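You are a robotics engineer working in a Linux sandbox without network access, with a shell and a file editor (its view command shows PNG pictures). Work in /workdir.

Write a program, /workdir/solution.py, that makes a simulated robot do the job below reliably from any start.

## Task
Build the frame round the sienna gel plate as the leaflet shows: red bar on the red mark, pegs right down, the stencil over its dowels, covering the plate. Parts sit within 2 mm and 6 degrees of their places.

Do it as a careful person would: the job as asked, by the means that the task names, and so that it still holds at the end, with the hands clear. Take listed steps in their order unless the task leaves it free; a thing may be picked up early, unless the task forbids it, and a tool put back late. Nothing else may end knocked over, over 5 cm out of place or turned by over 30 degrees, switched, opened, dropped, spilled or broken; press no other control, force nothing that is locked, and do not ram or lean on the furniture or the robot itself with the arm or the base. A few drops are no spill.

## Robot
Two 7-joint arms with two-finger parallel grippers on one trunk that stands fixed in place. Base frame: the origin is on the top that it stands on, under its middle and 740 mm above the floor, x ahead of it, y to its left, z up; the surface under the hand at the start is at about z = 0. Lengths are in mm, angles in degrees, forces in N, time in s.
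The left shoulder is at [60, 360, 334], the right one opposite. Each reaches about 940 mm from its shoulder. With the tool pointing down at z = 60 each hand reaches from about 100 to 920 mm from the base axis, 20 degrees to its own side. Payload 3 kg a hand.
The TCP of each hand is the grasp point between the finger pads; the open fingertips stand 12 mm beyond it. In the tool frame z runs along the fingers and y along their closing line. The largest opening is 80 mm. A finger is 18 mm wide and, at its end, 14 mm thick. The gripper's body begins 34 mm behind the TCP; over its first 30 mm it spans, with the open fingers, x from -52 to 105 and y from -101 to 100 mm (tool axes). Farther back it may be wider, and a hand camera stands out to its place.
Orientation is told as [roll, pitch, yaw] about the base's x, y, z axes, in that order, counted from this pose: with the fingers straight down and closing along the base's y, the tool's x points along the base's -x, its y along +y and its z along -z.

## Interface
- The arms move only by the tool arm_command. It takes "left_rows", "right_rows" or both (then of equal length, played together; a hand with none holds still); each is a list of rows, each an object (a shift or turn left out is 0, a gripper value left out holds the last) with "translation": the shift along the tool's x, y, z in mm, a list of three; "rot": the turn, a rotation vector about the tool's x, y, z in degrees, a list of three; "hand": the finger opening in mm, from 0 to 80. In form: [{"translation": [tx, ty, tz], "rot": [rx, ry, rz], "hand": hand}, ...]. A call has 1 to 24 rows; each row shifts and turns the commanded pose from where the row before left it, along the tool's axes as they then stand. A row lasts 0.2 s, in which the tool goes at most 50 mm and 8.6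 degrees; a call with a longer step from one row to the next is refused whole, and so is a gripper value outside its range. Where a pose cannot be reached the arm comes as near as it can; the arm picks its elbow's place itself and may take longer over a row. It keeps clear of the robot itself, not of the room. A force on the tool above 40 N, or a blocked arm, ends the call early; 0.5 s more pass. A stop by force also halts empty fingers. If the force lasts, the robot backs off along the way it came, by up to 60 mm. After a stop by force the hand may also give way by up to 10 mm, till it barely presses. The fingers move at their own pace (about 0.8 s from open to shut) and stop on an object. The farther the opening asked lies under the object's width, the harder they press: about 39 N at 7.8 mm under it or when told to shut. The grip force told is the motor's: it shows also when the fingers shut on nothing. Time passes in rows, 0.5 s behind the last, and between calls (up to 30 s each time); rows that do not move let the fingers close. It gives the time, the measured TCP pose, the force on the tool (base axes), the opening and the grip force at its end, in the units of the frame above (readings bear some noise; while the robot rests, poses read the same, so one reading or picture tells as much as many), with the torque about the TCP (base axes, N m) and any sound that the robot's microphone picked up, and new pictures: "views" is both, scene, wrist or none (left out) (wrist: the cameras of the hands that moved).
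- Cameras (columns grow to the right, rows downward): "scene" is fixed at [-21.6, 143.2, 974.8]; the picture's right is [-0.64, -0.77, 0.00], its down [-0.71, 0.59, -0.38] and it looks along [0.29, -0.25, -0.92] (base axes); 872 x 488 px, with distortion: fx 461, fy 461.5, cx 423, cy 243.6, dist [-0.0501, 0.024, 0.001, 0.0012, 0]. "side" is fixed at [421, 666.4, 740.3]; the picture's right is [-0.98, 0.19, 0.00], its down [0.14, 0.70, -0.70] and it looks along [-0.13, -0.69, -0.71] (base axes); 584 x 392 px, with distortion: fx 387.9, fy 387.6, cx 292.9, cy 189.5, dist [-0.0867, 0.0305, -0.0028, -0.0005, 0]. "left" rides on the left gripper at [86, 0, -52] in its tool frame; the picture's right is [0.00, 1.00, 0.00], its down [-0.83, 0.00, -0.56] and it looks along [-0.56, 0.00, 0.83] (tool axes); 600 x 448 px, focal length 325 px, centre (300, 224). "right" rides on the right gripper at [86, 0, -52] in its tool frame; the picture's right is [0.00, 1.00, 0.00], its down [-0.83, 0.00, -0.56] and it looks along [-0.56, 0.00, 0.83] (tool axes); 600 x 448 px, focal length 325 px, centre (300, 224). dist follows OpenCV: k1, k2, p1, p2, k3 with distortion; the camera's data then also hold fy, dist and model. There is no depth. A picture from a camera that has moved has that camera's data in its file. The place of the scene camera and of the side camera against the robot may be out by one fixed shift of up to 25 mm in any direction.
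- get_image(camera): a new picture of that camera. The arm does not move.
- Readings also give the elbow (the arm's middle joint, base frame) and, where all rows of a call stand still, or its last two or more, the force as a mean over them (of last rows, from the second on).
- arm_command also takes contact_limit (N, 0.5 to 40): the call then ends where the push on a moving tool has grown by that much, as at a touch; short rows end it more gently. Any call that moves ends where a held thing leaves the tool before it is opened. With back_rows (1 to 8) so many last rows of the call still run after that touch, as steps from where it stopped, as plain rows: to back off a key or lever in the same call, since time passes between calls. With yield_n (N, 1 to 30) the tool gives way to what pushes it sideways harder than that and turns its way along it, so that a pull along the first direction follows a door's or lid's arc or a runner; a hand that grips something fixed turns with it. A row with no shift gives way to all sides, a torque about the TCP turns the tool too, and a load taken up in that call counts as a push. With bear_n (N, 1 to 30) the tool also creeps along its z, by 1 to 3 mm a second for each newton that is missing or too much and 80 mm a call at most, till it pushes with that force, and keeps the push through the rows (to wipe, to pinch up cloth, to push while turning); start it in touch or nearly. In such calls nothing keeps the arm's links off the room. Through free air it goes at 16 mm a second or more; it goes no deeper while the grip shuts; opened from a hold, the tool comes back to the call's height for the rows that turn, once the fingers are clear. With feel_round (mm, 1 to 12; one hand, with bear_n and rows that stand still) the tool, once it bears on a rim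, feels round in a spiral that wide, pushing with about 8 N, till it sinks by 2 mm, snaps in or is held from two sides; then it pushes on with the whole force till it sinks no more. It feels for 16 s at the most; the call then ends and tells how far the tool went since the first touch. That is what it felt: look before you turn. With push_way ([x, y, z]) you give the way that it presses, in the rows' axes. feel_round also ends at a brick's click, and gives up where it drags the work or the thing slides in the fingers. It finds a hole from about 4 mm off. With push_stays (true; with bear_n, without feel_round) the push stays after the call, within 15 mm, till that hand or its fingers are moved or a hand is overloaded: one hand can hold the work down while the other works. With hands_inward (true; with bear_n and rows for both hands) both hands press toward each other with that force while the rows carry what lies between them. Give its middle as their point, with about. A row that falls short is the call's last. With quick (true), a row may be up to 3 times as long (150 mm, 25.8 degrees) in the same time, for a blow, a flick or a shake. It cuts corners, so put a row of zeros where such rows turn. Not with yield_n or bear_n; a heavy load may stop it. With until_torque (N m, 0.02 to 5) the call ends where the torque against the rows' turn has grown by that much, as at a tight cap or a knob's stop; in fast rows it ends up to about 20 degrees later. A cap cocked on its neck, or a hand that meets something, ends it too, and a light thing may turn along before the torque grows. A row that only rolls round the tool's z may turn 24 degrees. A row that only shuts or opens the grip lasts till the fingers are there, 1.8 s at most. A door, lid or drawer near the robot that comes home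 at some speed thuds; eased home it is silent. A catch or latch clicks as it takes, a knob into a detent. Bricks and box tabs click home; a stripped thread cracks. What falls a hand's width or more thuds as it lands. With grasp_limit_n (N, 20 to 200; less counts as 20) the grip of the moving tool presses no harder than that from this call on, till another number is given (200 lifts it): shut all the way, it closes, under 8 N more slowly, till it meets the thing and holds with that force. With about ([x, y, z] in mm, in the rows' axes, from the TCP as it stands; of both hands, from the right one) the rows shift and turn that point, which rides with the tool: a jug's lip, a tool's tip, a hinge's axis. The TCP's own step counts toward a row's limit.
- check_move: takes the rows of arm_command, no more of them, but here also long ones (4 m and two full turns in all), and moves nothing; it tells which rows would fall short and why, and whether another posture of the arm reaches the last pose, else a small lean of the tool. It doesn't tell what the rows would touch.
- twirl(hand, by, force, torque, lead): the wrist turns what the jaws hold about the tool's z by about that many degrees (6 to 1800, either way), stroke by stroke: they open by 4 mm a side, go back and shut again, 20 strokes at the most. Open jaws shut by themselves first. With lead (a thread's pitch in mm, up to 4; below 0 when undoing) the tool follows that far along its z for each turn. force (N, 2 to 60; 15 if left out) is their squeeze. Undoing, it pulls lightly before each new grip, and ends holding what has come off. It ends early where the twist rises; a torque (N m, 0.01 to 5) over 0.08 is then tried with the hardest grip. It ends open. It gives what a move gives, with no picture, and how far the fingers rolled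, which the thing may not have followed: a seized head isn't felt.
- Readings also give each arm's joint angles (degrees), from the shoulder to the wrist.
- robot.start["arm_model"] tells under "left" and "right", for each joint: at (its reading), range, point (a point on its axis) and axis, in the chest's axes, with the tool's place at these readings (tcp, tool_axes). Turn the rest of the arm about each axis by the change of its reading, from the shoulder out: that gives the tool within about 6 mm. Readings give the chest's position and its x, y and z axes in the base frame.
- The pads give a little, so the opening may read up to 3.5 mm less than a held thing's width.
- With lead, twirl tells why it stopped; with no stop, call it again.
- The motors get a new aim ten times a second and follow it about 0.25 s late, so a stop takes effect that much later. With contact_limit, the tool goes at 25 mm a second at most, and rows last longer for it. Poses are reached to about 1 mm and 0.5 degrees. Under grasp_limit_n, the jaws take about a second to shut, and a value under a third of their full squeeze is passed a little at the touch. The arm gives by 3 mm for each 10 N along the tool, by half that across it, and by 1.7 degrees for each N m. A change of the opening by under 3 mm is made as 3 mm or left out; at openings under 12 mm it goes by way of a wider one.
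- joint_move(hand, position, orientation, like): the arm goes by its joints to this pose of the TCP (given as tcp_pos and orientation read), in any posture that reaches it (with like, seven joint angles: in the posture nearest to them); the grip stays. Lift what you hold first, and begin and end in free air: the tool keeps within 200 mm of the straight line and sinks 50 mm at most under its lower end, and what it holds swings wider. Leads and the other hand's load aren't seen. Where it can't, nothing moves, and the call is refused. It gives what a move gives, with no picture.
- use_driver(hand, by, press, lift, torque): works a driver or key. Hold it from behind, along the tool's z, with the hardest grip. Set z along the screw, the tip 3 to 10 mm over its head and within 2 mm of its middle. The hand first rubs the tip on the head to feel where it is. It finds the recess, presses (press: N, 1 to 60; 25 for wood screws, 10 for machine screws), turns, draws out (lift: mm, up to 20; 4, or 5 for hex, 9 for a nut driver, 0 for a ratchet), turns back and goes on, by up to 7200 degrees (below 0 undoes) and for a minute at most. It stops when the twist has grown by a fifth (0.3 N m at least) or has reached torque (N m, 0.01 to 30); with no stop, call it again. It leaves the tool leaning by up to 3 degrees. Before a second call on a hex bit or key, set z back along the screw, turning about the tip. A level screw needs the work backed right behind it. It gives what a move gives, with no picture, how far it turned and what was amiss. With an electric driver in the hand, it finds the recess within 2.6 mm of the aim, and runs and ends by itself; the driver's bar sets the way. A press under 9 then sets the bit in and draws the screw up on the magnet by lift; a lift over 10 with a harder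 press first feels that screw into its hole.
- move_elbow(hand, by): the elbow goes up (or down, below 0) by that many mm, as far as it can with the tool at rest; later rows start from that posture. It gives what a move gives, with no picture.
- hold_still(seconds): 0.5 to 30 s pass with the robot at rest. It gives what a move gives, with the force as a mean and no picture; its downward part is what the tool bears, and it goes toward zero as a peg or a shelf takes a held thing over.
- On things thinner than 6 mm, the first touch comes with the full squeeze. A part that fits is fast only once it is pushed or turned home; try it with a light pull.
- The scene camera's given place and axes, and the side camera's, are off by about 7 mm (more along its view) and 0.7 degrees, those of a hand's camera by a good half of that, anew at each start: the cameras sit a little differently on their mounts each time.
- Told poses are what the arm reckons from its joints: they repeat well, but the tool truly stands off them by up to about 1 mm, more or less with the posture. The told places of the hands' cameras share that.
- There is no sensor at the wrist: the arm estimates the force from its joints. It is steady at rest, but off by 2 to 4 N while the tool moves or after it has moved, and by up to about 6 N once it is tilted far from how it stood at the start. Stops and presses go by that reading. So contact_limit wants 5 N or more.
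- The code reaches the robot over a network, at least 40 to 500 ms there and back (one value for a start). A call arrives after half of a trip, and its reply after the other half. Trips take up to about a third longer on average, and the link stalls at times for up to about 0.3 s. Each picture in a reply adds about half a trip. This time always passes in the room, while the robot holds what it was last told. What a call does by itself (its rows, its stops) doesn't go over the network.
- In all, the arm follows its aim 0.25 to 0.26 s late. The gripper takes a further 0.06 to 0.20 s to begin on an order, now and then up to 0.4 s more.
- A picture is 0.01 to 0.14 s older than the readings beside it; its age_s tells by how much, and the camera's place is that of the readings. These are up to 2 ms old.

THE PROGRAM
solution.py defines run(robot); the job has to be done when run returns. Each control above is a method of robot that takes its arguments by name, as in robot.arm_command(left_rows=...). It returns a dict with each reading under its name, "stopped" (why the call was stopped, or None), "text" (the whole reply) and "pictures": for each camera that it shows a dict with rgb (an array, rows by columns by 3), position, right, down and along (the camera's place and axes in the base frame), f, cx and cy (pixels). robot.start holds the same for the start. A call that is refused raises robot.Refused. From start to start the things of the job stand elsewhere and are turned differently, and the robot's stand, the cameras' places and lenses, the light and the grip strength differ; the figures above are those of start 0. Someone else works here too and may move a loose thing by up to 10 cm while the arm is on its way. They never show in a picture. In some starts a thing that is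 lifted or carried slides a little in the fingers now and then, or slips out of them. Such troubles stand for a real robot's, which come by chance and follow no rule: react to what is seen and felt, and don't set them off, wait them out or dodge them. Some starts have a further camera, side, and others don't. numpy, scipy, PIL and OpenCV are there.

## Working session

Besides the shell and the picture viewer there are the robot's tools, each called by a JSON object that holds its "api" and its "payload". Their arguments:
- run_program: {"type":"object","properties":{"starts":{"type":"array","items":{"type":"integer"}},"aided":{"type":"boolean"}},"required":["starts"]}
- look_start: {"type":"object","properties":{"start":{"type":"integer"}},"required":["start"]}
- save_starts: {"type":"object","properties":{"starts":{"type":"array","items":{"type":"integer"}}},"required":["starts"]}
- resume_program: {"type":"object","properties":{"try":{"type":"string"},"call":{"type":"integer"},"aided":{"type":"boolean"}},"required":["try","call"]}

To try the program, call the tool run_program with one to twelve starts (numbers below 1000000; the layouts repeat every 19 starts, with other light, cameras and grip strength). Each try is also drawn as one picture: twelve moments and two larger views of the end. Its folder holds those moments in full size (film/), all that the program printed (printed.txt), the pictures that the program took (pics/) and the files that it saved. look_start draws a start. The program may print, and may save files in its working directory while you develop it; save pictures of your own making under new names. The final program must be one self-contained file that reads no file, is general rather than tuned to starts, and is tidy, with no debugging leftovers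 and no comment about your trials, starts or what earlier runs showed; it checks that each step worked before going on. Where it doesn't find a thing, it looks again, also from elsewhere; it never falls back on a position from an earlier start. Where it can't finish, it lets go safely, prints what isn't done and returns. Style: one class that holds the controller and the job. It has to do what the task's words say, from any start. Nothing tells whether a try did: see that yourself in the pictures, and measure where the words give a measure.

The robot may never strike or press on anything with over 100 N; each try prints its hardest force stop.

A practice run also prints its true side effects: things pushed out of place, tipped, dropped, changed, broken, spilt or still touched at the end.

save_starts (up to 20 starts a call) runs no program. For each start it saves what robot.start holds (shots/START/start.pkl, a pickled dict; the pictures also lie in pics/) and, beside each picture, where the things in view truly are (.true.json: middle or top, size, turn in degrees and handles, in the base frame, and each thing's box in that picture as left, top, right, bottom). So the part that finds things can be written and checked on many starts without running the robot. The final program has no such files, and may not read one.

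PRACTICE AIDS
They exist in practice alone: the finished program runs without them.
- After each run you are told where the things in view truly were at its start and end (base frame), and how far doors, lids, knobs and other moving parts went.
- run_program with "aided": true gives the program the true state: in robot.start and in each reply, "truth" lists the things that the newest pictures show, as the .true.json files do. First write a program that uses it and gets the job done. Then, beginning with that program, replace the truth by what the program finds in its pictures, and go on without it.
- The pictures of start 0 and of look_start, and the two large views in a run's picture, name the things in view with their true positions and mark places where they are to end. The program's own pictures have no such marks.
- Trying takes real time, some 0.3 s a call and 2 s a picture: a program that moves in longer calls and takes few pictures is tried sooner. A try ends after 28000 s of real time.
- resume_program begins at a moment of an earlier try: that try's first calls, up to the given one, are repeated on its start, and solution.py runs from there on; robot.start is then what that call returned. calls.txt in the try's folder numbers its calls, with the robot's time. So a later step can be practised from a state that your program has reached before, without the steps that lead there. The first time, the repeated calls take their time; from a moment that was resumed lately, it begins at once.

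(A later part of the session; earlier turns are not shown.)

```bash
cd /workdir && cat src/b_arm.py src/c_fit.py
```

```text
class FrameBuilder:
    """The controller of both arms, and the job. A step that does not work raises RuntimeError."""

    def __init__(self, robot):
        self.robot = robot
        self.state = robot.start
        self.mounts = {hand: frame(*CAMERA_PLACE, -CAMERA_LEAN, 0, 90) for hand in HANDS}
        self.casts = {hand: (0.18, -0.31) for hand in HANDS}
        self.base = None
        self.base_lost = False
        self.slots = [SimpleNamespace(kind=name, pose=pose, filled=False, done=False) for name, pose in STEPS]
        self.parts = []
        self.mistaken = []
        self.tried = []
        self.last_seen = {}
        self.load = None

    # ------------------------------------------------------------------ moving the arms

    def tool(self, hand):
        return frame(*self.state[f'{hand}_tcp_pos'], *self.state[f'{hand}_orientation']) @ FINGERS_DOWN

    def opening(self, hand):
        return self.state[f'{hand}_grip_width']

    def force(self, hand):
        return np.array(self.state.get(f'{hand}_mean force', self.state[f'{hand}_force']))

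    @staticmethod
    def other(hand):
        return 'left' if hand == 'right' else 'right'

    @staticmethod
    def rows(start, goals, step, turn):
        """Rows of at most step mm and turn degrees that lead from start through the goals."""
        rows = []
        for goal in goals:
            shift, twist = gap(start, goal)
            count = int(np.ceil(max(norm(shift) / step, norm(twist) / turn, 1)))
            for _ in range(count):
                rows.append({'translation': (shift @ start[:3, :3] / count).tolist(),
                             'rot': (twist @ start[:3, :3] / count).tolist()})
                start = nudged(start, shift / count, twist / count)
        return rows

    def play(self, hand, rows, look=False, **options):
        """Plays the rows; with look, ends at rest with a picture. Gives why it stopped, or None."""
        rows = rows + [{}] * (3 if look else 0)
        for first in range(0, len(rows), 24):
            views = {'views': 'wrist'} if look and first + 24 >= len(rows) else {}
            self.state = self.robot.arm_command(**{f'{hand}_rows': rows[first:first + 24]}, **views, **options)
            if self.state['stopped']:
                break
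        return self.state['stopped']

    def move(self, hand, goals, step=45, turn=8, opening=None, **options):
        """Goes through the goals on straight lines; being stopped on the way is a failure."""
        rows = self.rows(self.tool(hand), goals, step, turn)
        if opening is not None:
            rows[0]['hand'] = float(opening)
        stopped = self.play(hand, rows, **options)
        if stopped:
            raise RuntimeError(stopped)

    def rise(self, hand, height, step=10, **options):
        self.move(hand, [raised(self.tool(hand), height)], step, **options)

    def set_fingers(self, hand, opening):
        self.play(hand, [{'hand': float(opening)}])

    @staticmethod
    def wrist_yaw(hand, pose):
        """The tool's yaw and the middle of the range that the wrist allows for it at that place."""
        middle = heading(pose[:2, 3] - [60, 360 * HANDS[hand]]) - 45 * HANDS[hand]
        return wrapped(heading(pose[:3, 1]) - 90, middle), middle

    @staticmethod
    def arm_span(hand, pose):
        """The line from the shoulder to the wrist."""
        return pose[:3, 3] - 220 * pose[:3, 2] - [60, 360 * HANDS[hand], 334]

    def route(self, hand, start, goal, height, count=8, via=()):
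        """Poses that lead up to this height, across by the via points and down.

        They turn the way that the wrist can, and keep away from the shoulder lest the elbow swing out."""
        first, last = (raised(pose, max(0, height - pose[2, 3])) for pose in (start, goal))
        spin = (self.wrist_yaw(hand, goal)[0] - self.wrist_yaw(hand, start)[0]) * UP
        shift, lean = gap(first, nudged(last, turn=-spin))
        corners = np.array([first[:2, 3], *via, last[:2, 3]])
        marks = np.r_[0, np.cumsum(norm(np.diff(corners, axis=0), axis=1) + 0.01)]
        least = min(400, *(norm(self.arm_span(hand, pose)) for pose in (first, last)))
        way = []
        for t in np.union1d(np.linspace(0, 1, count + 1), marks / marks[-1]):
            pose = nudged(nudged(first, shift * t, lean * t), turn=spin * t)
            pose[:2, 3] = [np.interp(t * marks[-1], marks, values) for values in corners.T]
            span = self.arm_span(hand, pose)
            pose[:2, 3] += unit(span[:2]) * max(0, np.sqrt(max(0, least ** 2 - span[2] ** 2)) - norm(span[:2]))
            way.append(pose)
        return [*way, goal]

    def ways_round(self, hand, goal):
        """The best few sets of via points that carry a rod round the frame, where a finger can still get at it."""
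        start, end = (placed(inv(self.base), (pose @ self.load.pose)[:3, 3])[:2] for pose in (self.tool(hand), goal))
        corners = list(product((-115, 125), (-150, 150)))
        gates = [(np.where(end[0] > 0, 125, -115), end[1]), (end[0], 150 * np.sign(end[1]))]
        vias = [[*turns, *gate] for count in range(3) for turns in permutations(corners, count)
                for gate in ([], gates[:1], gates[1:])]

        def risk(via):
            stops = np.array([start, *via, end])
            return sum(norm(b - a) * (1 + 12 * (np.abs(np.linspace(a, b, 40)) < (88, 114)).all(1).mean())
                       for a, b in zip(stops, stops[1:]))
        offset = (goal - goal @ self.load.pose)[:2, 3]
        return [[placed(self.base, (x, y, 0))[:2] + offset for x, y in via] for via in sorted(vias, key=risk)[:5]]

    def holds(self, hand):
        return self.load is not None and self.load.hand == hand

    def clear_route(self, hand, goal, via=()):
        """A route to above the goal that passes over all that is known to stand in the way; a load stays low."""
        points, lowest = hand_points(80), 120
        if self.holds(hand):
            points, lowest = np.vstack([hand_points(20), placed(self.load.pose, KINDS[self.load.kind].points)]), 54
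        heights = self.relief(self.obstacles(), 8)
        for height in range(lowest, 250, 6):
            way = self.route(hand, self.tool(hand), goal, height, 40, via)
            if all(self.clearance(heights, pose, points) > 8 for pose in way[2:-3]):
                break
        return self.route(hand, self.tool(hand), goal, height, 6, via)[:-1]

    def travel(self, hand, goal, opening=None, look=False):
        """Goes up, across and down to the goal. Where that leans far over it goes in stages, minding the elbow."""
        step = 25 if self.holds(hand) else 45
        vias = self.ways_round(hand, goal) if self.holds(hand) and KINDS[self.load.kind].rods else []
        via = next((via for via in vias if self.in_reach(hand, self.clear_route(hand, goal, via))), ())
        for via in (via, (), ()):
            way = self.clear_route(hand, goal, via)
            for stage in [[pose] for pose in way] if goal[2, 2] > -0.8 else [way]:
                self.move(hand, stage, step, opening=opening)
                if self.near_wall(hand):
                    self.lift_elbow(hand)
            if self.at(hand, way[-1]):
                self.move(hand, [goal], step, look=look)
                if self.at(hand, goal):
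                    return
                break
        raise RuntimeError(f'the {hand} arm did not get where it was sent')

    def at(self, hand, pose):
        shift, turn = gap(self.tool(hand), pose)
        return norm(shift) < 12 and norm(turn) < 5

    def wound_up(self, hand):
        """Whether the shoulder has turned so far that the elbow would sink outward from here on."""
        return abs(self.state[f'{hand}_joint angles'][0]) > 110

    def middle(self):
        """The y of the work's middle, roughly."""
        return 0 if self.base is None else round(self.base[1, 3], -1)

    def near_wall(self, hand):
        """Whether the elbow has swung out toward the wall on the right of the work."""
        return self.state[f'{hand}_elbow'][1] < self.middle() - 420

    def lift_elbow(self, hand):
        with suppress(self.robot.Refused):
            self.state = self.robot.move_elbow(hand=hand, by=300)

    def go_by_joints(self, hand, goal):
        """Goes to the goal in a plain posture, with the elbow up."""
        angles = Rotation.from_matrix((goal @ FINGERS_DOWN)[:3, :3]).as_euler('xyz', degrees=True)
        posture = [float(heading(self.arm_span(hand, goal))), -15, 0, 135, 0, 60, 0]
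        if self.wound_up(hand) or self.near_wall(hand) or abs(self.state[f'{hand}_elbow'][1]) > 480:
            self.lift_elbow(hand)
        with suppress(self.robot.Refused):
            self.state = self.robot.joint_move(hand=hand, position=goal[:3, 3].tolist(), orientation=angles.tolist(),
                                               like=posture)
        if not self.at(hand, goal):
            self.travel(hand, goal)

    def park(self, hand):
        """Takes the hand up and aside."""
        goal = tool_pose((480, self.middle() + 490 * HANDS[hand], 330), 20 * HANDS[hand])
        if not self.at(hand, goal):
            high = raised(self.tool(hand), max(0, 230 - self.tool(hand)[2, 3]))
            self.move(hand, [high, frame(y=-high[1, 3] * (high[1, 3] * HANDS[hand] < 0)) @ high])
            self.go_by_joints(hand, goal)

    def use(self, hand):
        """Clears the table for this hand."""
        self.park(self.other(hand))

    def in_reach(self, hand, way):
        """Whether the robot says that the hand can go straight through these poses."""
        rows = self.rows(self.tool(hand), way, 2000, 180)
        try:
            return 'every row is in reach' in self.robot.check_move(**{f'{hand}_rows': rows})['text']
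        except self.robot.Refused:
            return False

    def reaches(self, hand, goals):
        """Clears the table for the hand. Gives whether it can then travel from one of these goals to the next."""
        self.use(hand)
        legs = zip([self.tool(hand), *goals], goals)
        return self.in_reach(hand, [pose for start, goal in legs for pose in self.route(hand, start, goal, 100, 6)])

    # ------------------------------------------------------------------ fitting models to pictures

    def view(self, hand):
        """The hand's picture from the last reply, with the place of its calibrated camera."""
        picture = self.state['pictures'][hand]
        return SimpleNamespace(
            hand=hand, tool=self.tool(hand), camera=self.tool(hand) @ self.mounts[hand], opening=self.opening(hand),
            focal=picture['f'], centre=np.array([picture['cx'], picture['cy']]) - 0.5,
            image=cv2.GaussianBlur(picture['rgb'].astype(np.float32), (0, 0), 0.7))

    @staticmethod
    def project(view, points):
        """Pixels of the points, and the points in the camera's axes."""
        local = placed(inv(view.camera), points)
        return local[..., :2] / np.maximum(local[..., 2:], 1) * view.focal + view.centre, local

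    @staticmethod
    def sample(image, pixels):
        pixels = pixels.astype(np.float32)
        return cv2.remap(image, pixels[..., 0], pixels[..., 1], cv2.INTER_LINEAR, borderMode=cv2.BORDER_REPLICATE)

    @staticmethod
    def hidden(points, eye, model, pose):
        """Which of the points the model at this pose hides from the eye."""
        start = placed(inv(pose), points)
        ray = placed(inv(pose), eye) - start + 1e-7
        cuts = (model.boxes + [0.03, -0.03] - start[:, None, :, None]) / ray[:, None, :, None]
        enter, leave = cuts.min(3).max(2), cuts.max(3).min(2)
        result = ((enter < leave) & (leave > 0) & (enter < 1)).any(1)
        for radius, z0, z1 in model.rods:
            square = (ray[:, :2] ** 2).sum(1)
            middle = -(start[:, :2] * ray[:, :2]).sum(1) / square
            miss = ((start[:, :2] + middle[:, None] * ray[:, :2]) ** 2).sum(1)
            half = np.sqrt(np.maximum((radius - 0.05) ** 2 - miss, 0) / square)
            cuts = ([z0 + 0.03, z1 - 0.03] - start[:, 2:]) / ray[:, 2:]
            enter, leave = np.maximum(middle - half, cuts.min(1)), np.minimum(middle + half, cuts.max(1))
            result |= (enter < leave) & (leave > 0) & (enter < 1)
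        return result

    def visible(self, view, points, covers):
        """Which of the points lie in the picture, hidden by none of the (model, pose) covers."""
        pixels, local = self.project(view, points)
        seen = (local[:, 2] > 20) & (pixels > 3).all(1) & (pixels < np.array(view.image.shape[1::-1]) - 4).all(1)
        for model, pose in covers:
            seen[seen] = ~self.hidden(points[seen], view.camera[:3, 3], model, pose)
        return seen

    def find_edges(self, model, pose, view, covers, reach):
        """Looks for the picture's edge within reach pixels of each visible edge point of the model.

        Gives for each point the offset to that edge, its contrast, how the offset changes with the
        pose, and whether the point lies on an edge that runs along the model's length."""
        points, tangents = [model.points], [model.tangents]
        eye = placed(inv(pose), view.camera[:3, 3])
        for radius, z0, z1 in model.rods:
            if norm(eye[:2]) > radius:
                for side in (1, -1):
                    angle = np.radians(heading(eye)) + side * np.arccos(radius / norm(eye[:2]))
                    heights = np.arange(z0 + 1, z1 - 0.5, 1.5)
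                    points.append([(radius * np.cos(angle), radius * np.sin(angle), z) for z in heights])
                    tangents.append(np.tile(UP, (len(heights), 1)))
        points, tangents = placed(pose, np.vstack(points)), np.vstack(tangents)
        seen = self.visible(view, points, [(model, pose), *covers])
        points, tangents = points[seen], tangents[seen]
        if not seen.any():
            return np.empty((0, 9))
        pixels, local = self.project(view, points)
        along = unit(self.project(view, points + 0.1 * tangents @ pose[:3, :3].T)[0] - pixels)
        across = along[:, ::-1] * [1, -1]
        offsets = np.arange(-reach - 1.5, reach + 1.6, 0.5)
        line = pixels[:, None] + offsets[:, None] * across[:, None]
        profile = np.mean([self.sample(view.image, line + step * along[:, None]) for step in (-1.2, 0, 1.2)], 0)
        contrast = norm(profile[:, 4:] - profile[:, :-4], axis=2)
        before, here, after, offsets = contrast[:, :-2], contrast[:, 1:-1], contrast[:, 2:], offsets[3:-3]
        merit = ((here >= before) & (here > after)) * np.minimum(here, 40) * np.exp(-(offsets / reach) ** 2)
        best = np.arange(len(points)), merit.argmax(1)
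        bend = np.minimum(before[best] - 2 * here[best] + after[best], -1e-6)
        offset = offsets[best[1]] + np.clip((before[best] - after[best]) / bend / 4, -0.5, 0.5)
        slope = np.c_[across, -(across * local[:, :2]).sum(1) / local[:, 2]] * view.focal / local[:, 2:]
        slope = slope @ view.camera[:3, :3].T
        lengthwise = np.abs(tangents[:, 2 if model.rods else 0]) > 0.999
        return np.c_[offset, here[best] * (merit[best] > 0), slope,
                     np.radians(np.cross(points - pose[:3, 3], slope)), lengthwise]

    def fit(self, model, guess, views, doubt, covers=(), reach=8, fingers=True, fewest=20):
        """Moves the model from the guess onto the edges in the views.

        doubt is how far the guess may be out: in mm along, and degrees about, the model's axes.
        Gives the pose and its quality: the share of the model's edges that were found, or 0 where
        fewer than fewest points on them are in view."""
        axes = np.kron(np.eye(2), guess[:3, :3])
        trust = axes @ np.diag(np.array(doubt, float) ** -2) @ axes.T
        covers = [[*covers, self.fingers(view)] if fingers else covers for view in views]
        pose = guess
        for reach in [reach, *(r for r in (10, 7, 5, 3, 2, 1.5) if r < reach), 1.5]:
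            edges = np.vstack([self.find_edges(model, pose, *seen, reach) for seen in zip(views, covers)])
            if len(edges) < fewest:
                return guess, 0.0
            offset, contrast, slope, step = edges[:, 0], edges[:, 1], edges[:, 2:8], np.zeros(6)
            for width in reach * np.array([0.6, 0.6, 0.3, 0.3, 0.3]):
                weight = np.clip(contrast / 20 - 0.15, 0, 1) / (1 + ((offset - slope @ step) / width) ** 2) ** 2
                weighted = slope.T * weight * min(1, 3 / reach) ** 2
                pull = weighted @ offset + trust @ np.hstack(gap(pose, guess))
                step = np.linalg.solve(weighted @ slope + trust, pull)
            pose = nudged(pose, step[:3], step[3:])
        found = np.clip(contrast / 6 - 0.5, 0, 1) * np.exp(-((offset - slope @ step) / 0.9) ** 2)
        groups = [found[edges[:, 8] == lengthwise] for lengthwise in (0, 1)]
        return pose, float(np.average([group.sum() / (len(group) + 2) for group in groups],
                                      weights=[min(len(group), 25) for group in groups]))

    def best_fit(self, model, guesses, *details, **options):
        """The best of the fits that begin at these guesses."""
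        return max((self.fit(model, guess, *details, **options) for guess in guesses),
                   key=lambda fit: fit[1], default=(None, 0.0))

    def calibrate_on_fingers(self, view, twist=0.001):
        """Corrects the camera's place on the hand so that the fingers stand where they are seen.

        twist is how far, in degrees, its turn may be out. Gives the quality of the fit."""
        edges = finger_shape(view.opening)[1]
        shifts = np.array(list(product(np.arange(-12, 12.1, 0.8), repeat=3)))
        shifts += placed(inv(view.tool), view.camera[:3, 3]) - CAMERA_PLACE
        light = np.log(view.image.mean(2) + 8)
        outer, inner = (self.sample(light, self.project(view, placed(view.tool, points + shifts[:, None]))[0])
                        for points in (edges.points + np.sign(edges.points) * [0, step, 0] for step in (0.6, -0.6)))
        shift = shifts[np.clip(outer - inner, -0.4, 0.4).mean(1).argmax()]
        tool, quality = self.fit(edges, view.tool @ frame(*shift), [view], (2, 2, 2, twist, 0.001, twist),
                                 reach=3, fingers=False)
        if quality > 0.5:
            view.camera = view.tool @ inv(tool) @ view.camera
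            self.mounts[view.hand] = inv(view.tool) @ view.camera
        return quality
```

```bash
cd /workdir && cat src/d_find.py src/e_plan.py
```

```text
    # ------------------------------------------------------------------ finding things

    def likeness(self, view, model):
        """For each pixel, from 0 to 1, how well it has the model's colour."""
        red, green, blue = np.log(view.image + 4).transpose(2, 0, 1)
        around = np.log(cv2.medianBlur(view.image[..., 2].astype(np.uint8), 61) + 4.0)
        if model.colour[2, 1] < 0:
            around = np.maximum(around, np.median(blue))
        cast = self.casts[view.hand]
        tint = np.dstack([red - green - cast[0], blue - green - cast[1], blue - around])
        excess = (tint - np.clip(tint, *model.colour.T)) / [0.05, 0.06, 0.12]
        return np.exp(-(excess ** 2).sum(2)).astype(np.float32)

    def patches(self, view, likeness, length, width, height):
        """Level patches of this size, at this height, that stand out in the likeness: (match, pose)."""
        layers = np.dstack([likeness, np.log(view.image + 8)])
        cell, eye, along = (2.0 if length > 50 else 1.0), view.camera[:3, 3], view.camera[:3, 2]
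        middle = eye + along * (height - eye[2]) / along[2]
        count = int(2.2 * norm(middle - eye) / cell)
        lens = np.array([[view.focal, 0, view.centre[0]], [0, view.focal, view.centre[1]], [0, 0, 1]])
        inner, rim, outer = (tuple(int((size + margin) / cell) // 2 * 2 + 1 for size in (length, width))
                             for margin in (0, 4, 24))
        found = []
        for yaw in np.arange(0, 180, 400 / length) if length > width else [0]:
            plane = frame(*middle, yaw=yaw) @ frame(-count * cell / 2, -count * cell / 2)
            mapping = lens @ (inv(view.camera) @ plane)[:3, [0, 1, 3]] @ np.diag([cell, cell, 1])
            flat = cv2.warpPerspective(layers, mapping, (count, count), flags=cv2.WARP_INVERSE_MAP | cv2.INTER_LINEAR,
                                       borderMode=cv2.BORDER_REPLICATE)
            inside, near, far = (cv2.boxFilter(flat[..., 0], -1, box, normalize=False) for box in (inner, rim, outer))
            match = inside / (np.prod(inner) + far - near)
            across_x, across_y = (cv2.transform(np.abs(cv2.Sobel(flat, -1, *way)), np.array([[0, 1, 1, 1]]))
                                  for way in ((1, 0), (0, 1)))
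            edge = cv2.blur((across_y - across_x) / (across_y + across_x + 0.6), (inner[0], 1))
            score = match * (1 + np.roll(edge, inner[1] // 2, 0) + np.roll(edge, -(inner[1] // 2), 0))
            for row, column in np.argwhere((score == cv2.dilate(score, np.ones((9, 9)))) & (match > 0.3)):
                found.append((score[row, column], match[row, column], plane, column * cell, row * cell))
        best = []
        for _, match, plane, *place in sorted(found, key=lambda peak: -peak[0])[:200]:
            pose = plane @ frame(*place)
            if len(best) < 7 and all(norm(pose[:2, 3] - other[:2, 3]) > max(10, length / 5) for _, other in best):
                best.append((float(match), pose))
        return best

    @staticmethod
    def fingers(view):
        return finger_shape(view.opening)[0], view.tool

    @staticmethod
    def relief(things, margin=0):
        """A map of the heights of these (model, pose) things, each widened by margin mm."""
        heights = np.zeros((1800 // CELL, 900 // CELL), np.float32)
        solids = [placed(pose, corners) for model, pose in things for corners in model.solids]
        for corners in sorted(solids, key=lambda corners: corners[:, 2].max()):
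            outline = cv2.convexHull(np.round((corners[:, :2] + [0, 900]) / CELL).astype(np.int32))
            cv2.fillConvexPoly(heights, outline, float(corners[:, 2].max()))
        return cv2.dilate(heights, np.ones((2 * margin // CELL + 1,) * 2))

    @staticmethod
    def height_at(heights, points):
        cells = np.round((points[..., :2] + [0, 900]) / CELL).astype(int)
        return heights[np.clip(cells[..., 1], 0, len(heights) - 1), np.clip(cells[..., 0], 0, heights.shape[1] - 1)]

    def seated(self, slots):
        """Those parts of these slots that are in place, as (model, pose)."""
        return [(KINDS[slot.kind], self.base @ slot.pose) for slot in slots if slot.done]

    def work(self):
        """The base and what has been built on it, as (model, pose)."""
        return [(BASE, self.base), *self.seated(self.slots)]

    def fixed_things(self):
        """The board with its racks and the work, as (model, pose)."""
        return [(BOARD, self.base), (FITTINGS, self.base), *self.work()]

    def rests(self, view, patch, height, floors):
        """The patch slid along its line of sight to each level where a thing of this height can stand."""
        eye, found = view.camera[:3, 3], []
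        ray = (patch[:3, 3] - eye) / (patch[2, 3] - eye[2])
        for floor in np.unique(np.round(floors)):
            spot = eye + ray * (floor + height - eye[2])
            under = spot + np.array(list(product((-3, 3), (-3, 3), (0,))))
            if any((np.abs(self.height_at(heights, under) - floor) < 1).any() for heights in floors):
                found.append(nudged(patch, spot - height * UP - patch[:3, 3]))
        return found

    def find(self, view, name):
        """What in the view may be a part of this kind, the surest first."""
        model, fixed = KINDS[name], self.fixed_things()
        floors = [self.relief([(BOARD, self.base), *things]) for things in ([], self.work())]
        solid = cv2.erode(floors[1], np.ones((3, 3)))
        ways = model.stances
        if name in self.last_seen:
            ways = ways + LEANINGS.get(name, [])
            others = fixed + [(KINDS[part.kind], part.pose) for part in self.parts if part.kind != name]
            floors += [self.relief(others, margin) for margin in ((0,) if model.rods else (10, 50))]
        likeness, found = self.likeness(view, model), []
        for corners in [placed(pose, corners) for other, pose in fixed if other is model for corners in model.solids]:
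            cv2.fillConvexPoly(likeness, cv2.convexHull(self.project(view, corners)[0].astype(np.int32)), 0)
        if name == 'dowel':
            rim, local = self.project(view, placed(self.base, TRAY_RIM))
            if local[:, 2].min() > 50:
                cv2.polylines(likeness, [rim.astype(np.int32)], True, 0, int(7 * view.focal / local[:, 2].mean()))
        for size, stances in ways:
            for match, patch in self.patches(view, likeness, *size[:2], size[2] + 12):
                for guess in [rest @ stance for rest in self.rests(view, patch, size[2], floors) for stance in stances]:
                    pose, quality = self.fit_loose(model, guess, view)
                    if name in self.last_seen and quality * match > 0.16:
                        pose, quality = self.refit_widely(model, pose, quality, view)
                    points = placed(pose, model.points)
                    shown = self.visible(view, points, [self.fingers(view)]).mean()
                    sunk = (points[:, 2] < self.height_at(solid, points) - 5).mean()
                    merit = quality * match * shown * (sunk < 0.08) * (1 if pose[2, 2] > 0.9 else 0.8)
                    found.append(SimpleNamespace(kind=name, pose=pose, merit=merit))
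        return sorted(found, key=lambda part: -part.merit)

    def fit_loose(self, model, guess, view, reach=4):
        """Fits a part that rests as guessed. A long one may lean on something, if that fits clearly better."""
        covers, upright = self.fixed_things(), np.abs(guess[2, :3]) > 0.97
        resting = np.r_[np.where(upright, 0.3, 3), np.where(upright, 3, 0.2)]
        if model.rods:
            return self.fit(model, guess, [view], resting if upright.any() else (1.5, 3, 2, 5, 4, 1), covers, reach)
        guesses = [guess @ frame(y=y) for y in (-3, 3)]
        level, leaning = (self.best_fit(model, guesses, [view], doubt, covers, reach + 1)
                          for doubt in (resting, (4, 3, 3, 3 if model is KINDS['stencil'] else 0.2, 3, 3)))
        return leaning if leaning[1] > level[1] + 0.1 else level

    def refit_widely(self, model, pose, quality, view):
        """Gives a middling fit of a long part a second chance: it may lie farther along, or tipped on an edge."""
        if model.rods or not 0.3 < quality < 0.66:
            return pose, quality
        slid = [pose @ frame(x) for x in (-24, -16, -8, 8, 16, 24)]
        tipped = [raised(pose, 5) @ frame(x, roll=roll) for x in (-8, 0, 8) for roll in (18, -18)]
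        fits = [self.best_fit(model, guesses, [view], doubt, self.fixed_things(), 6)
                for guesses, doubt in ((slid, (3, 3, 0.5, 0.2, 0.5, 3)), (tipped, (4, 3, 3, 3, 3, 3)))]
        better = [fit for fit, least in zip(fits, (0.5, 0.7)) if fit[1] > least]
        return max([(pose, quality), *better], key=lambda fit: fit[1])

    def look_down(self, hand, x, y, height=340):
        """Takes a picture straight down from this place."""
        self.use(hand)
        self.travel(hand, tool_pose((x, y, height), 0, CAMERA_LEAN) @ frame(*-CAMERA_PLACE), opening=80, look=True)
        return self.view(hand)

    def assembly(self):
        """One model of the base with the bars that are in place."""
        pieces = [(BASE, frame()), *((KINDS[slot.kind], slot.pose) for slot in self.slots[:4] if slot.done)]
        solids = [placed(pose, corners) for model, pose in pieces for corners in model.solids]
        return SimpleNamespace(points=np.vstack([placed(pose, model.points) for model, pose in pieces]),
                               tangents=np.vstack([model.tangents @ pose[:3, :3].T for model, pose in pieces]),
                               boxes=np.array([np.c_[corners.min(0), corners.max(0)] for corners in solids]), rods=())

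    def track_base(self, view, covers=()):
        """Follows the base, which shifts a little with its board under the work."""
        pose, quality = self.fit(self.assembly(), self.base, [view], (3, 3, 1.5, 0.2, 0.2, 0.6),
                                 [*self.seated(self.slots[4:]), *covers])
        self.base_lost = quality < 0.4
        if self.base_lost:
            raise RuntimeError('the base is not seen where it was')
        self.base = frame(*pose[:3, 3], yaw=heading(pose[:3, 0]))

    def find_base(self):
        """Finds the base by its red mark, or by the red bar once that covers the mark."""
        length, width, _ = (KINDS['red bar'] if self.slots[2].done else BASE).stances[0][0]
        for hand, x, y in (('right', 330, -40), ('right', 330, -300), ('left', 330, 240), ('left', 380, 0)):
            view = self.look_down(hand, x, y)
            self.calibrate_on_fingers(view)
            patches = self.patches(view, self.likeness(view, BASE), length, width, 24 + 16 * self.slots[2].done)
            guesses = [frame(*patch[:2, 3], 12, yaw=heading(patch[:3, 0])) @ stance
                       for _, patch in patches for stance in BASE.stances[0][1]]
            pose, quality = self.best_fit(self.assembly(), guesses, [view], (5, 5, 3, 0.5, 0.5, 2), reach=10)
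            if quality > 0.5:
                self.base, self.base_lost = frame(*pose[:3, 3], yaw=heading(pose[:3, 0])), False
                return
        raise RuntimeError('the base is not found')

    def calibrate(self, hand):
        """Sets the camera's place by the fingers, and its lean and colour cast by the level wooden base."""
        for height in (290, 260, 320):
            view = self.look_down(hand, self.base[0, 3] + 10, self.base[1, 3], height)
            self.calibrate_on_fingers(view)
            pose, quality = self.fit(self.assembly(), self.base, [view], (5, 5, 5, 1, 1, 1))
            view.camera = nudged(view.camera, turn=np.degrees(np.cross(pose[:3, 2], UP)))
            if quality > 0.5 and self.calibrate_on_fingers(view, 0.5) > 0.5:
                self.track_base(view)
                wood = placed(self.base, list(product((-92, -84, 90), range(-70, 71, 10), (0,))))
                colours = self.sample(view.image, self.project(view, wood[None])[0])[0]
                red, green, blue = np.log(np.median(colours, 0) + 4)
                self.casts[hand] = red - green, blue - green
                return view
        raise RuntimeError(f'the {hand} camera cannot be calibrated')

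    def loose(self, name):
        """The known parts of this kind that are not in place yet."""
        return [part for part in self.parts if part.kind == name]

    def forget(self, part):
        self.parts = [other for other in self.parts if other is not part]

    def lost(self, name, pose, how):
        """The failure that a part is gone from this pose, where the search for it will begin."""
        self.last_seen[name] = pose[:3, 3]
        return RuntimeError(f'the {name} {how}')

    def missing(self, name):
        """How many parts of this kind are still to be found."""
        return sum(slot.kind == name and not slot.done for slot in self.slots) - len(self.loose(name))

    def note_parts(self, view, names, doubtful):
        """Adds what the view shows of these kinds to the list of loose parts, and keeps the surest.

        With doubtful, a weaker likeness is enough."""
        for name in names:
            model = KINDS[name]
            seats = [(slot.done, self.base @ slot.pose) for slot in self.slots if slot.kind == name]
            if all(done for done, _ in seats):
                continue
            taken = [seat for done, seat in seats if done]
            found = [part for part in self.find(view, name) if part.merit > 0.15]
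            least = (0.25 if model.rods else 0.36) * (0.7 if doubtful else 1)
            for part, wrong in product(found, self.mistaken):
                part.merit *= 0.75 if wrong.kind == name and self.clash(model, part.pose, wrong.pose) else 1
            kept = []
            for part in sorted(found + self.loose(name), key=lambda part: -part.merit):
                others = taken + [other.pose for other in kept]
                if part.merit > least and not any(self.clash(model, part.pose, o) for o in others):
                    kept.append(part)
                    part.rivals = [rival.pose for rival in found if norm(rival.pose[:3, 3] - part.pose[:3, 3]) < 30]
            self.parts = [part for part in self.parts if part.kind != name] + kept[:sum(not done for done, _ in seats)]

    @staticmethod
    def clash(model, pose, other):
        """Whether two parts of one kind would be in each other's place."""
        offset = np.abs(placed(inv(other), pose[:3, 3]))
        return norm(pose[:2, 3] - other[:2, 3]) < 22 if model.rods else offset[0] < 150 and norm(offset[1:]) < 17

    def survey(self, names, near=None, doubtful=False):
        """Looks down from one place after another till no part of these kinds is missing."""
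        places = self.base[:3, 3] + [
            (25, -280, 315), (25, 280, 315), (10, 0, 315), (-85, 220, 255), (-85, -230, 255),
            (60, 400, 315), (60, -400, 315), (-80, 0, 255), (80, 170, 235), (80, -170, 235)]
        if near is not None:
            first = np.clip(near + 300 * UP, places.min(0), [*places.max(0)[:2], 280])
            places = [first, *sorted(places, key=lambda place: norm(place - first))]
        for x, y, height in places:
            if not any(self.missing(name) for name in names):
                break
            hand = 'left' if y > self.base[1, 3] / 2 else 'right'
            if self.reaches(hand, [tool_pose((x, y, height), 0, CAMERA_LEAN) @ frame(*-CAMERA_PLACE)]):
                self.note_parts(self.look_down(hand, x, y, height), names, doubtful)

    # ------------------------------------------------------------------ choosing hand and grip

    def obstacles(self, but=None):
        """All that the hands must keep off, as (model, pose)."""
        things = [(KINDS[part.kind], part.pose) for part in self.parts if part is not but]
        return things if self.base is None else [*things, *self.fixed_things(), (SURROUNDINGS, self.base)]

    def clearance(self, heights, pose, points):
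        """How far the lowest of these points of the tool stays above the relief."""
        points = placed(pose, points)
        return (points[:, 2] - self.height_at(heights, points)).min()

    def strain(self, hand, pose):
        """How awkward the pose is for that arm: near 0 is easy, and 10 or more is out of reach."""
        reach = norm(self.arm_span(hand, pose))
        yaw, middle = self.wrist_yaw(hand, pose)
        return (np.interp(reach, (305, 320, 345, 420, 680, 770, 800, 815), (10, 3, 1, 0, 0, 1, 3, 10))
                + np.interp(abs(yaw - middle), (0, 100, 145, 160), (0, 0.3, 1.5, 10)))

    @staticmethod
    def grip_at(pose, height, yaw=0, pitch=0, slide=0):
        """The tool with the lowest corner of its fingertips this high above the pose's origin."""
        lean = np.radians(pitch)
        return pose @ frame(slide) @ tool_pose((0, 0, height + TIP * np.cos(lean) + 9 * abs(np.sin(lean))), yaw, pitch)

    @staticmethod
    def roll_of(pose):
        """How far a bar is rolled from right way up, in whole quarter turns."""
        return 90 * np.round(heading(pose[2, [2, 1]]) / 90)

    def grips(self, part, for_hand_over=False):
        """The ways to take the part, as (cost, tool pose, width between the fingers)."""
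        model, pose = KINDS[part.kind], part.pose
        if model.rods and abs(pose[2, 2]) > 0.8:
            upright = frame(*pose[:3, 3])
            return [(abs(pitch) / 14, self.grip_at(upright, model.tips, yaw, pitch), model.width)
                    for yaw in range(0, 360, 15) for pitch in (0, 15, -15, 22, -22, 30, -30, 40)]
        if model.rods:
            level = frame(*pose[:3, 3], yaw=heading(pose[:3, 2]))
            if for_hand_over:
                return [(-pitch / 14, self.grip_at(level, -4.5, 0, pitch, -11), model.width) for pitch in (0, -12)]
            pitches = (0, 12, -12, 22, -22, 32)
            sideways = [(abs(pitch) / 14 + abs(skew) / 14 + abs(slide) / 8 + (tips + 4.5) / 2,
                         self.grip_at(level, tips, yaw + skew, pitch, slide), model.width + abs(skew) / 4)
                        for yaw, skew, pitch, slide, tips in product(
                            (0, 180), (0, 20, -20, 40, -40), pitches, (0, 7, -7, 14, -14), (-4.5, -1))]
            endways = [(2 + abs(pitch) / 14 + abs(slide) / 4 + (tips + 4.5) / 2,
                        self.grip_at(level @ frame(yaw=90), tips, yaw, pitch, slide), 36)
                       for yaw, pitch, slide, tips in product((0, 180), pitches, (0, 4, -4, 7, -7), (-4.5, -1, 4))]
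            return sideways + endways
        level = pose if part.kind == 'stencil' else pose @ frame(roll=-heading(pose[2, [2, 1]]))
        if for_hand_over:
            return [(0, self.grip_at(level, -2, yaw, 0, slide), model.width) for yaw, slide in ((0, -42), (180, 42))]
        slides = [slide for slide in (0, 15, -15, 30, -30, 53, -53, 112, -112) if abs(slide) <= model.boxes[0, 0, 1]]
        return [(abs(pitch) / 9 + abs(slide) / 20 + lift / 2,
                 self.grip_at(level, model.tips + lift, yaw, pitch, slide), model.width)
                for yaw, pitch, slide, lift in product((0, 180), (0, 12, -12, 20), slides, (0, 2, 3.5))]

    @staticmethod
    def as_held(name, pose, grip):
        """A part's pose in the tool's frame once the fingers have shut on it: they centre it, and square a flat one."""
        held = inv(grip) @ pose
        held[1, 3] = 0
        return held if KINDS[name].rods else squared(held, (0, 1, 0))

    def plan(self, part, grips, goals):
        """Chooses hand, grip and opening to bring the part to one of its goals, or gives None.

        goals holds the poses of the part that will do, for each hand."""
        heights, options = self.relief(self.obstacles(but=part) + ROBOT_ROOM, 2), []
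        for cost, grip, width in grips:
            spare = next((spare for spare in (18, 10, 6)
                          if self.clearance(heights, grip, hand_points(width + spare)) > 0.3), 0)
            for hand in HANDS if spare else ():
                effort = cost + self.strain(hand, grip) + (18 - spare) / 6
                effort += sum(self.alike(plan, hand, grip) for plan in self.tried)
                if effort < 10:
                    options.append((effort, hand, grip, width, spare))
        plans = []
        for effort, hand, grip, width, spare in sorted(options, key=lambda option: option[0])[:150]:
            hold = inv(self.as_held(part.kind, part.pose, grip))
            puts = [goal @ hold for goal in goals[hand]]
            costs = [self.strain(hand, put) + abs(self.wrist_yaw(hand, put)[0] - self.wrist_yaw(hand, grip)[0]) / 250
                     + 10 * (self.clearance(heights, put, body_points()) < 2) for put in puts]
            plans += [SimpleNamespace(cost=effort + costs[index], hand=hand, grip=grip, width=width, spare=spare,
                                      put=puts[index], goal=index) for index in np.argsort(costs)[:2]]
        for _ in range(40):
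            best = min(plans, key=lambda plan: plan.cost, default=None)
            if best is None or best.cost >= 10:
                break
            if self.reaches(best.hand, [best.grip, best.put]):
                self.tried.append(best)
                return best
            for plan in plans:
                plan.cost += 10 if plan is best else 0.4 * self.alike(best, plan.hand, plan.grip)
        return None

    def easiest(self, goals):
        """The hand, and the one of these poses, that its shut fingers reach most easily."""
        heights = self.relief(self.obstacles(), 2)
        for hand, goal in sorted(product(HANDS, goals), key=lambda option: self.strain(*option)):
            if self.clearance(heights, raised(goal, 1.5), hand_points(0)) > 0 and self.reaches(hand, [goal]):
                return hand, goal
        raise RuntimeError('no hand reaches the place')

    @staticmethod
    def alike(plan, hand, grip):
        """Whether the plan takes its part with this hand and much the same grip."""
        return plan.hand == hand and norm(plan.grip[:3, 3] - grip[:3, 3]) < 12 and norm(gap(plan.grip, grip)[1]) < 32

    def free_spots(self, part):
        """Poses for the part, resting as it does now, on clear stretches of the board: a few for each heading."""
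        points = KINDS[part.kind].points
        heights, level, spots = self.relief(self.obstacles(but=part), 24), self.base[2, 3] - 12, []
        resting = nudged(part.pose, -part.pose[:3, 3])
        if part.kind != 'peg' or abs(resting[2, 2]) > 0.3:
            resting = squared(resting, UP)
        for yaw in range(0, 360, 45):
            poses = [self.base @ frame(x, y, -12 - placed(resting, points)[:, 2].min(), yaw=yaw) @ resting
                     for x, y in product(range(114, -41, -22), range(-330, 331, 22))]
            poses = [pose for pose in poses
                     if np.abs(self.height_at(heights, placed(pose, points[::6])) - level).max() < 1]
            poses.sort(key=lambda pose: norm(pose[:2, 3] - [400, 0]) + norm(gap(pose, part.pose)[0]) / 2)
            spots += poses[:9:2]
        return spots

    def lanes(self, part):
        """The (from, to) poses between which the shut fingers can push a lying rod onto open ground."""
        heights = self.relief(self.obstacles(but=part) + ROBOT_ROOM, 2)
        top = placed(part.pose, KINDS[part.kind].points)[:, 2].max()
        for turn, yaw, depth, aside in product(range(0, 360, 15), range(0, 360, 90), (9, 4), (0, 5, -5)):
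            lane = frame(*part.pose[:2, 3], top, yaw=turn) @ frame(y=aside)
            way = [self.grip_at(lane, -depth, yaw, slide=slide) for slide in range(-36, 29, 8)]
            ground = self.height_at(heights, placed(lane, [(x, 0, 0) for x in range(25, 80, 6)]))
            if (ground.max() < top - 10 and ground.min() > self.base[2, 3] - 14
                    and all(self.clearance(heights, pose, hand_points(0)) > 0.3 for pose in way)):
                yield way[0], way[-1]

    def tracks(self, part):
        """The same for a hemmed-in bar or stencil, with the fingertips leaning on its upper edge lest it roll."""
        points = placed(part.pose, KINDS[part.kind].points)
        heights, floor, top = self.relief(self.obstacles(but=part) + ROBOT_ROOM), points[:, 2].min(), points[:, 2].max()
        easy = [(grip, width) for cost, grip, width in self.grips(part) if cost < 1.2]
        for turn, (yaw, pitch) in product(range(0, 360, 90), ((180, 30), (0, -22))):
            lane = frame(*part.pose[:2, 3], top, yaw=heading(part.pose[:3, 0]) + turn)
            rear = placed(inv(lane), points[points[:, 2] > top - 3])[:, 0].min()
            start = self.grip_at(lane, -2.5, yaw, pitch, rear - 3)
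            for spare, length in product((40, 22), range(15, 91, 15)):
                shifts = np.linspace(0, length, 8)[:, None] * lane[:3, 0]
                ground, way = self.height_at(heights, points + shifts[2:, None]), [nudged(start, s) for s in shifts]
                if (ground.max() < floor + 3 and np.median(ground[-1]) > floor - 3
                        and all(self.clearance(heights, pose, hand_points(0)) > 0.3 for pose in way)
                        and any(self.clearance(heights, nudged(grip, shifts[-1]), hand_points(width + spare)) > 0.3
                                for grip, width in easy)):
                    yield way[0], way[-1]
                    break

    def neighbours(self, part):
        """The other loose bars, or the stencil, that lie within a finger's room of the part."""
        room = self.relief([(KINDS[part.kind], part.pose)], 24)
        return [other for other in self.parts if other is not part and not KINDS[other.kind].rods
                and self.height_at(room, placed(other.pose, KINDS[other.kind].points)).any()]

    def handy(self, spot, seat):
        """Whether one grip from above serves to take a part from the spot to its seat."""
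        return any(sum(self.strain(hand, self.grip_at(pose, 0, yaw)) for pose in (spot, seat)) < 2
                   for hand in HANDS for yaw in (0, 180))
```

```bash
cd /workdir && sed -n 1,260p src/f_job.py
```

```text
    # ------------------------------------------------------------------ taking and handing over

    def look_again(self, hand, part, spread):
        """Fits the part anew in the hand's last picture. Gives the motion from its old pose to the new one."""
        model, view, before = KINDS[part.kind], self.view(hand), part.pose
        guesses = [before, *(nudged(before, shift) for shift in product((-spread, spread), (-spread, spread), (0,)))]
        fits = [self.fit_loose(model, guess, view, 7) for guess in guesses + part.rivals]
        best = max(fits, key=lambda fit: fit[1] - min(0.1, 0.01 * distance(before, fit[0])))
        pose, quality = self.refit_widely(model, *best, view)
        if quality < (0.3 if model.rods else 0.5):
            self.forget(part)
            self.mistaken.append(part)
            raise self.lost(part.kind, before, 'is not where it was seen')
        part.pose, part.rivals = pose, []
        shift, turn = gap(before, pose)
        if norm(shift) > 8 or pose[:3, 2] @ before[:3, 2] < 0.94:
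            raise RuntimeError(f'the {part.kind} rests otherwise than it seemed')
        if model.rods:
            turn = UP * wrapped(heading(pose[:3, 2]) - heading(before[:3, 2])) * (abs(pose[2, 2]) < 0.8)
        return nudged(before, shift, turn) @ inv(before)

    def take(self, part, plan):
        """Grips the part and lifts it. It looks on the way down, and again before the fingers shut."""
        hand, grip = plan.hand, plan.grip
        self.travel(hand, raised(grip, 65), opening=max(50, plan.width + plan.spare), look=True)
        grip = self.look_again(hand, part, 3) @ grip
        self.move(hand, [raised(grip, 30)], 15, opening=plan.width + plan.spare)
        self.move(hand, [raised(grip, 6)], 4, contact_limit=10)
        self.move(hand, [grip], 2, contact_limit=10, look=True)
        shown = self.visible(self.view(hand), placed(part.pose, KINDS[part.kind].points), self.fixed_things())
        if shown.mean() > 0.55 and norm(gap(grip, self.look_again(hand, part, 2) @ grip)[0]) > 4:
            raise RuntimeError(f'the {part.kind} is not between the fingers')
        self.forget(part)
        self.grasp(hand, part.kind, part.pose, plan.width)
        self.rise(hand, 20, 5)

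    def grasp(self, hand, name, pose, width):
        """Shuts the fingers on the part at this pose."""
        held = self.as_held(name, pose, self.tool(hand))
        self.set_fingers(hand, 0)
        if not 4 < self.opening(hand) < width + 6:
            raise self.lost(name, pose, 'is not between the shut fingers')
        self.load = SimpleNamespace(hand=hand, kind=name, pose=held)

    def release(self, hand, spare=8):
        """Opens the fingers a little, makes sure that they are free, and draws them up."""
        self.load = None
        for _ in range(3):
            self.set_fingers(hand, min(80, self.opening(hand) + spare))
            if self.state[f'{hand}_grip_force'] < 5:
                break
        self.rise(hand, 30, 7)

    def fit_held_rod(self, view):
        """Tries how far a rod may have slid and swung in the fingers; a small slide counts as likelier."""
        model, held, doubt = CLOSE_UPS[self.load.kind], self.load.pose, (0.6, 0.6, 1.5, 2, 2, 1)

        def merit(fit):
            slide, swing = gap(frame(), inv(view.tool) @ fit[0] @ inv(held))
            return fit[1] - min(0.25, 0.03 * norm(slide) + 0.008 * norm(swing))
        guesses = [view.tool @ frame(x, 0, z, pitch=pitch) @ held
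                   for x, z, pitch in product((0, -4, 4), (0, 3, 6, -3), range(-12, 13, 4))]
        return max((self.fit(model, guess, [view], doubt, reach=6, fewest=12) for guess in guesses), key=merit)

    def fit_held_bar(self, view):
        """Does the same for a bar or the stencil: first near where it was gripped, then farther off."""
        model, held, doubt, fits = KINDS[self.load.kind], self.load.pose, (1.5, 1, 2, 0.5, 1, 1), []
        near = [(0, 0, 0), (0, 3, 0), (0, 6, 0), (4, 0, 0), (-4, 0, 0), (0, 1, 5), (0, 1, -5), (0, 1, 11), (0, 1, -11)]
        for slides in (near, product((0, 5, -5, 10, -10), (-10, -5, 0, 4), (0,))):
            fits += [self.fit(model, view.tool @ frame(x, 0, z, pitch=pitch) @ held, [view], doubt, reach=6)
                     for x, z, pitch in slides]
            best = max(fits, key=lambda fit: fit[1] - min(0.15, 0.035 * distance(view.tool @ held, fit[0])))
            if best[1] > 0.45:
                break
        return best

    def fit_load(self, view):
        """Finds out how the load lies in the fingers. Gives its model and its pose."""
        model = KINDS[self.load.kind]
        pose, quality = self.fit_held_rod(view) if model.rods else self.fit_held_bar(view)
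        if quality < 0.25 or self.opening(view.hand) < 4:
            raise RuntimeError(f'the {self.load.kind} is not seen in the fingers')
        self.load.pose = inv(view.tool) @ pose
        return model, pose

    def set_down(self, spot):
        """Lowers the load onto a free spot and lets go."""
        hand, name = self.load.hand, self.load.kind
        put = spot @ inv(self.load.pose)
        self.travel(hand, raised(put, 14))
        self.play(hand, self.rows(self.tool(hand), [raised(put, -1)], 1.2, 2), contact_limit=7)
        self.release(hand)
        self.parts.append(SimpleNamespace(kind=name, pose=spot, merit=0.5, rivals=[]))

    def hand_over(self, part, plan, second):
        """Takes the part and holds it out aslant. The other hand takes it with the second grip, told in its axes."""
        self.take(part, plan)
        giver, taker = plan.hand, self.other(plan.hand)
        self.travel(giver, plan.put, look=True)
        model, pose = self.fit_load(self.view(giver))
        grip = pose @ second
        self.travel(taker, grip @ frame(z=-110), opening=40)
        self.move(taker, [grip @ frame(z=-50)], 20, look=True)
        covers = [(finger_shape(self.opening(giver))[0], self.tool(giver))]
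        seen, quality = self.fit(model, pose, [self.view(taker)], (2, 2, 0.7, 1, 1, 1), covers)
        if quality < 0.25:
            raise RuntimeError(f'the {part.kind} is not seen in the other hand')
        grip = nudged(grip, seen[:3, 3] - pose[:3, 3])
        self.move(taker, [grip @ frame(z=-22)], 10)
        self.move(taker, [grip], 3, contact_limit=10)
        self.grasp(taker, part.kind, seen, model.width)
        self.set_fingers(giver, 40)
        back = self.tool(giver) @ frame(z=-55)
        self.move(giver, [back, tool_pose((back[0, 3], 200 * HANDS[giver], 240), self.wrist_yaw(giver, back)[0])], 20)
        self.park(giver)
        if self.wound_up(taker):
            self.rise(taker, 50)
            self.go_by_joints(taker, self.tool(taker))

    def stand_up(self, part, slot):
        """Takes a lying rod by one end, for the other hand to take it lengthwise. Gives whether there was a way."""
        model, seat, meetings = KINDS[part.kind], self.base @ slot.pose, {}
        for giver, side in HANDS.items():
            can_finish = self.strain(self.other(giver), tool_pose(seat[:3, 3] + 25 * UP)) < 3
            twists = (0, 20, -20) if can_finish else ()
            meetings[giver] = [frame(435, 0, 125, pitch=45, yaw=twist - 90 * side) for twist in twists]
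        for end in [part.pose] + [part.pose @ frame(roll=180)] * (part.kind == 'dowel'):
            ahead = unit(end[:3, 2])
            across = unit(np.cross(UP, ahead))
            part.pose = end.copy()
            part.pose[:3, :2] = np.c_[np.cross(across, ahead), across]
            plan = self.plan(part, self.grips(part, for_hand_over=True), meetings)
            if plan:
                self.hand_over(part, plan, self.grip_at(frame(), model.tips + 2, 180))
                puts = [seat @ frame(yaw=yaw) @ inv(self.load.pose) for yaw in range(0, 360, 15)]
                easiest = np.argmin([self.strain(self.load.hand, put) for put in puts])
                self.load.pose = self.load.pose @ frame(yaw=-15 * easiest)
                return True
        return False

    def roll_over(self, part):
        """Rolls a bar by a quarter turn, from hand to hand, and lays it down. Gives whether there was a way."""
        roll = self.roll_of(part.pose)
        turn = 90 * np.sign(roll)
        meetings = {giver: [frame(430, 0, 150, roll - turn / 2, 0, 180 * (turn * side < 0))]
                    for giver, side in HANDS.items()}
        plan = self.plan(part, self.grips(part, for_hand_over=True), meetings)
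        if plan:
            first = frame(roll=roll) @ inv(self.as_held(part.kind, part.pose, plan.grip))
            self.hand_over(part, plan, frame(roll=turn - roll) @ frame(yaw=180) @ first)
            self.put_aside()
        return bool(plan)

    def lay_out(self, part, slot):
        """Moves a part to a free spot where it may be easier to take. Gives whether there was a way."""
        spots = [spot for spot in self.free_spots(part) if distance(spot, part.pose) > 40
                 and (slot.kind != 'stencil' or self.handy(spot, self.base @ slot.pose))]
        plan = self.plan(part, self.grips(part), dict.fromkeys(HANDS, spots))
        if plan:
            self.take(part, plan)
            self.set_down(spots[plan.goal])
        return bool(plan)

    def shove(self, part):
        """Pushes a part out of a corner where no grip gets at it. Gives whether there was a way."""
        ways, before = self.lanes(part) if KINDS[part.kind].rods else self.tracks(part), part.pose
        options = sorted(product(HANDS, ways), key=lambda option: self.strain(option[0], option[1][0]))
        for hand, way in options[:10]:
            if self.reaches(hand, way):
                self.travel(hand, raised(way[0], 65), opening=80, look=True)
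                self.look_again(hand, part, 3)
                start, end = (nudged(pose, gap(before, part.pose)[0]) for pose in way)
                self.forget(part)
                self.last_seen[part.kind] = end[:3, 3]
                self.set_fingers(hand, 0)
                self.move(hand, [raised(start, 20)], 15)
                for goal in (start, end):
                    self.play(hand, self.rows(self.tool(hand), [goal], 3, 2), contact_limit=14)
                self.rise(hand, 40)
                return True
        return False

    def rearrange(self, part, slot):
        """Turns or moves a part that no grip serves for, or what hems it in. Gives whether there was a way."""
        if part.kind.endswith('bar') and self.roll_of(part.pose) and self.roll_over(part) or self.lay_out(part, slot):
            return True
        if KINDS[part.kind].rods:
            return abs(part.pose[2, 2]) < 0.8 and self.shove(part)
        return any(self.shove(other) for other in (part, *self.neighbours(part)))

    def pick(self, part, slot):
        """Takes a part that is the right way up with a grip that serves to put it in. Gives whether there was a way."""
        turns = range(0, 360, 15 if KINDS[part.kind].rods else 360 if part.kind == 'stencil' else 180)
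        goals = [self.base @ slot.pose @ frame(yaw=turn) for turn in turns]
        plan = self.plan(part, self.grips(part), dict.fromkeys(HANDS, goals))
        if plan:
            self.take(part, plan)
            self.load.pose = self.load.pose @ frame(yaw=-turns[plan.goal])
        return bool(plan)

    # ------------------------------------------------------------------ putting parts in

    def aim(self, slot, lift, aside=0):
        """Holds the load above its place and measures both in one picture. Gives the pose of the place."""
        hand = self.load.hand
        self.travel(hand, self.base @ slot.pose @ frame(0, aside, lift + 8) @ inv(self.load.pose))
        for _ in range(3):
            hover = self.base @ slot.pose @ frame(0, aside, lift)
            self.move(hand, [hover @ inv(self.load.pose)], 5, 2, look=True)
            view = self.view(hand)
            load = self.fit_load(view)
            self.track_base(view, [load])
            shift, turn = gap(load[1], self.base @ slot.pose @ frame(0, aside, lift))
            if norm(shift) < 3 and norm(turn) < 2.5:
                return self.seat(slot, view, [load])
            self.rise(hand, 6)
        raise RuntimeError(f'the {slot.kind} does not stay put in the fingers')

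    def seat(self, slot, view, covers=()):
        """Where the part belongs. Pegs, dowels and stencil go by the bar under them, which has a little play."""
        if slot.kind.endswith('bar'):
            return self.base @ slot.pose
        bar = self.slots[2 if slot.pose[0, 3] > 0 else 3]
        model, play = KINDS[bar.kind], (0.5, 0.5, 0.02, 0.02, 0.02, 0.2)
        covers = [*covers, *(thing for thing in self.work() if thing[0] is not model)]
        guesses = [self.base @ bar.pose @ frame(x, y) for x, y in product((0, -0.7, 0.7), repeat=2)]
        pose, quality = self.best_fit(model, guesses, [view], play, covers, 3)
        if quality < 0.35:
            raise RuntimeError(f'the {bar.kind} is not seen in its place')
        return pose @ inv(bar.pose) @ slot.pose

    def roll_in(self, slot, seat, steps):
        """Leads a bar through (along, outward, lift, roll) steps, rolled about its outer lower edge."""
        outward = np.sign(slot.pose[:3, 1] @ slot.pose[:3, 3])
        edge = np.array([0, 10 * outward, KINDS[slot.kind].boxes[:, 2].min()])
        hand, hold = self.load.hand, frame(*-edge) @ inv(self.load.pose)
        way = [seat @ frame(*(edge + [along, outward * out, lift]), -outward * roll) @ hold
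               for along, out, lift, roll in steps]
        self.move(hand, way[:1], 4, 2)
        if self.play(hand, self.rows(self.tool(hand), way[1:], 0.7, 0.7)):
            self.play(hand, self.rows(self.tool(hand), way[-2:], 0.7, 0.7))

    def put_side_bar(self, slot):
        """Dips one edge into the pocket, lets the pocket's ends and wall guide it, and lays it flat."""
        self.roll_in(slot, self.aim(slot, 16), [
            (-1.8, -1.5, 6, 5), (-1.8, -1.5, -0.5, 5), (2, -1.5, -0.5, 5), (-1.5, -1.5, -0.5, 5), (0, -1.5, -0.5, 5),
            (0, 1.8, -0.5, 5), (0, 1.5, -1.5, 0), (0, 0, -2, 0)])
        self.release(self.load.hand, 4.5)

    def put_cross_bar(self, slot):
        """Lays the bar in the side bars' notches, a little off lengthwise, and nudges it home."""
        hand = self.load.hand
        end = -HANDS[hand] * np.sign((self.base @ slot.pose)[1, 0])
        seat = self.aim(slot, 24)
        self.roll_in(slot, seat, [(6 * end, out, lift, roll) for out, lift, roll in (
            (-1.5, 19, 5), (-1.5, 13, 5), (1.8, 13, 5), (1.5, 12, 0), (0, 11, 0), (0, 7.5, 0))])
        self.release(hand, 9)
        self.nudge(hand, slot, seat, end, 0.7)
```

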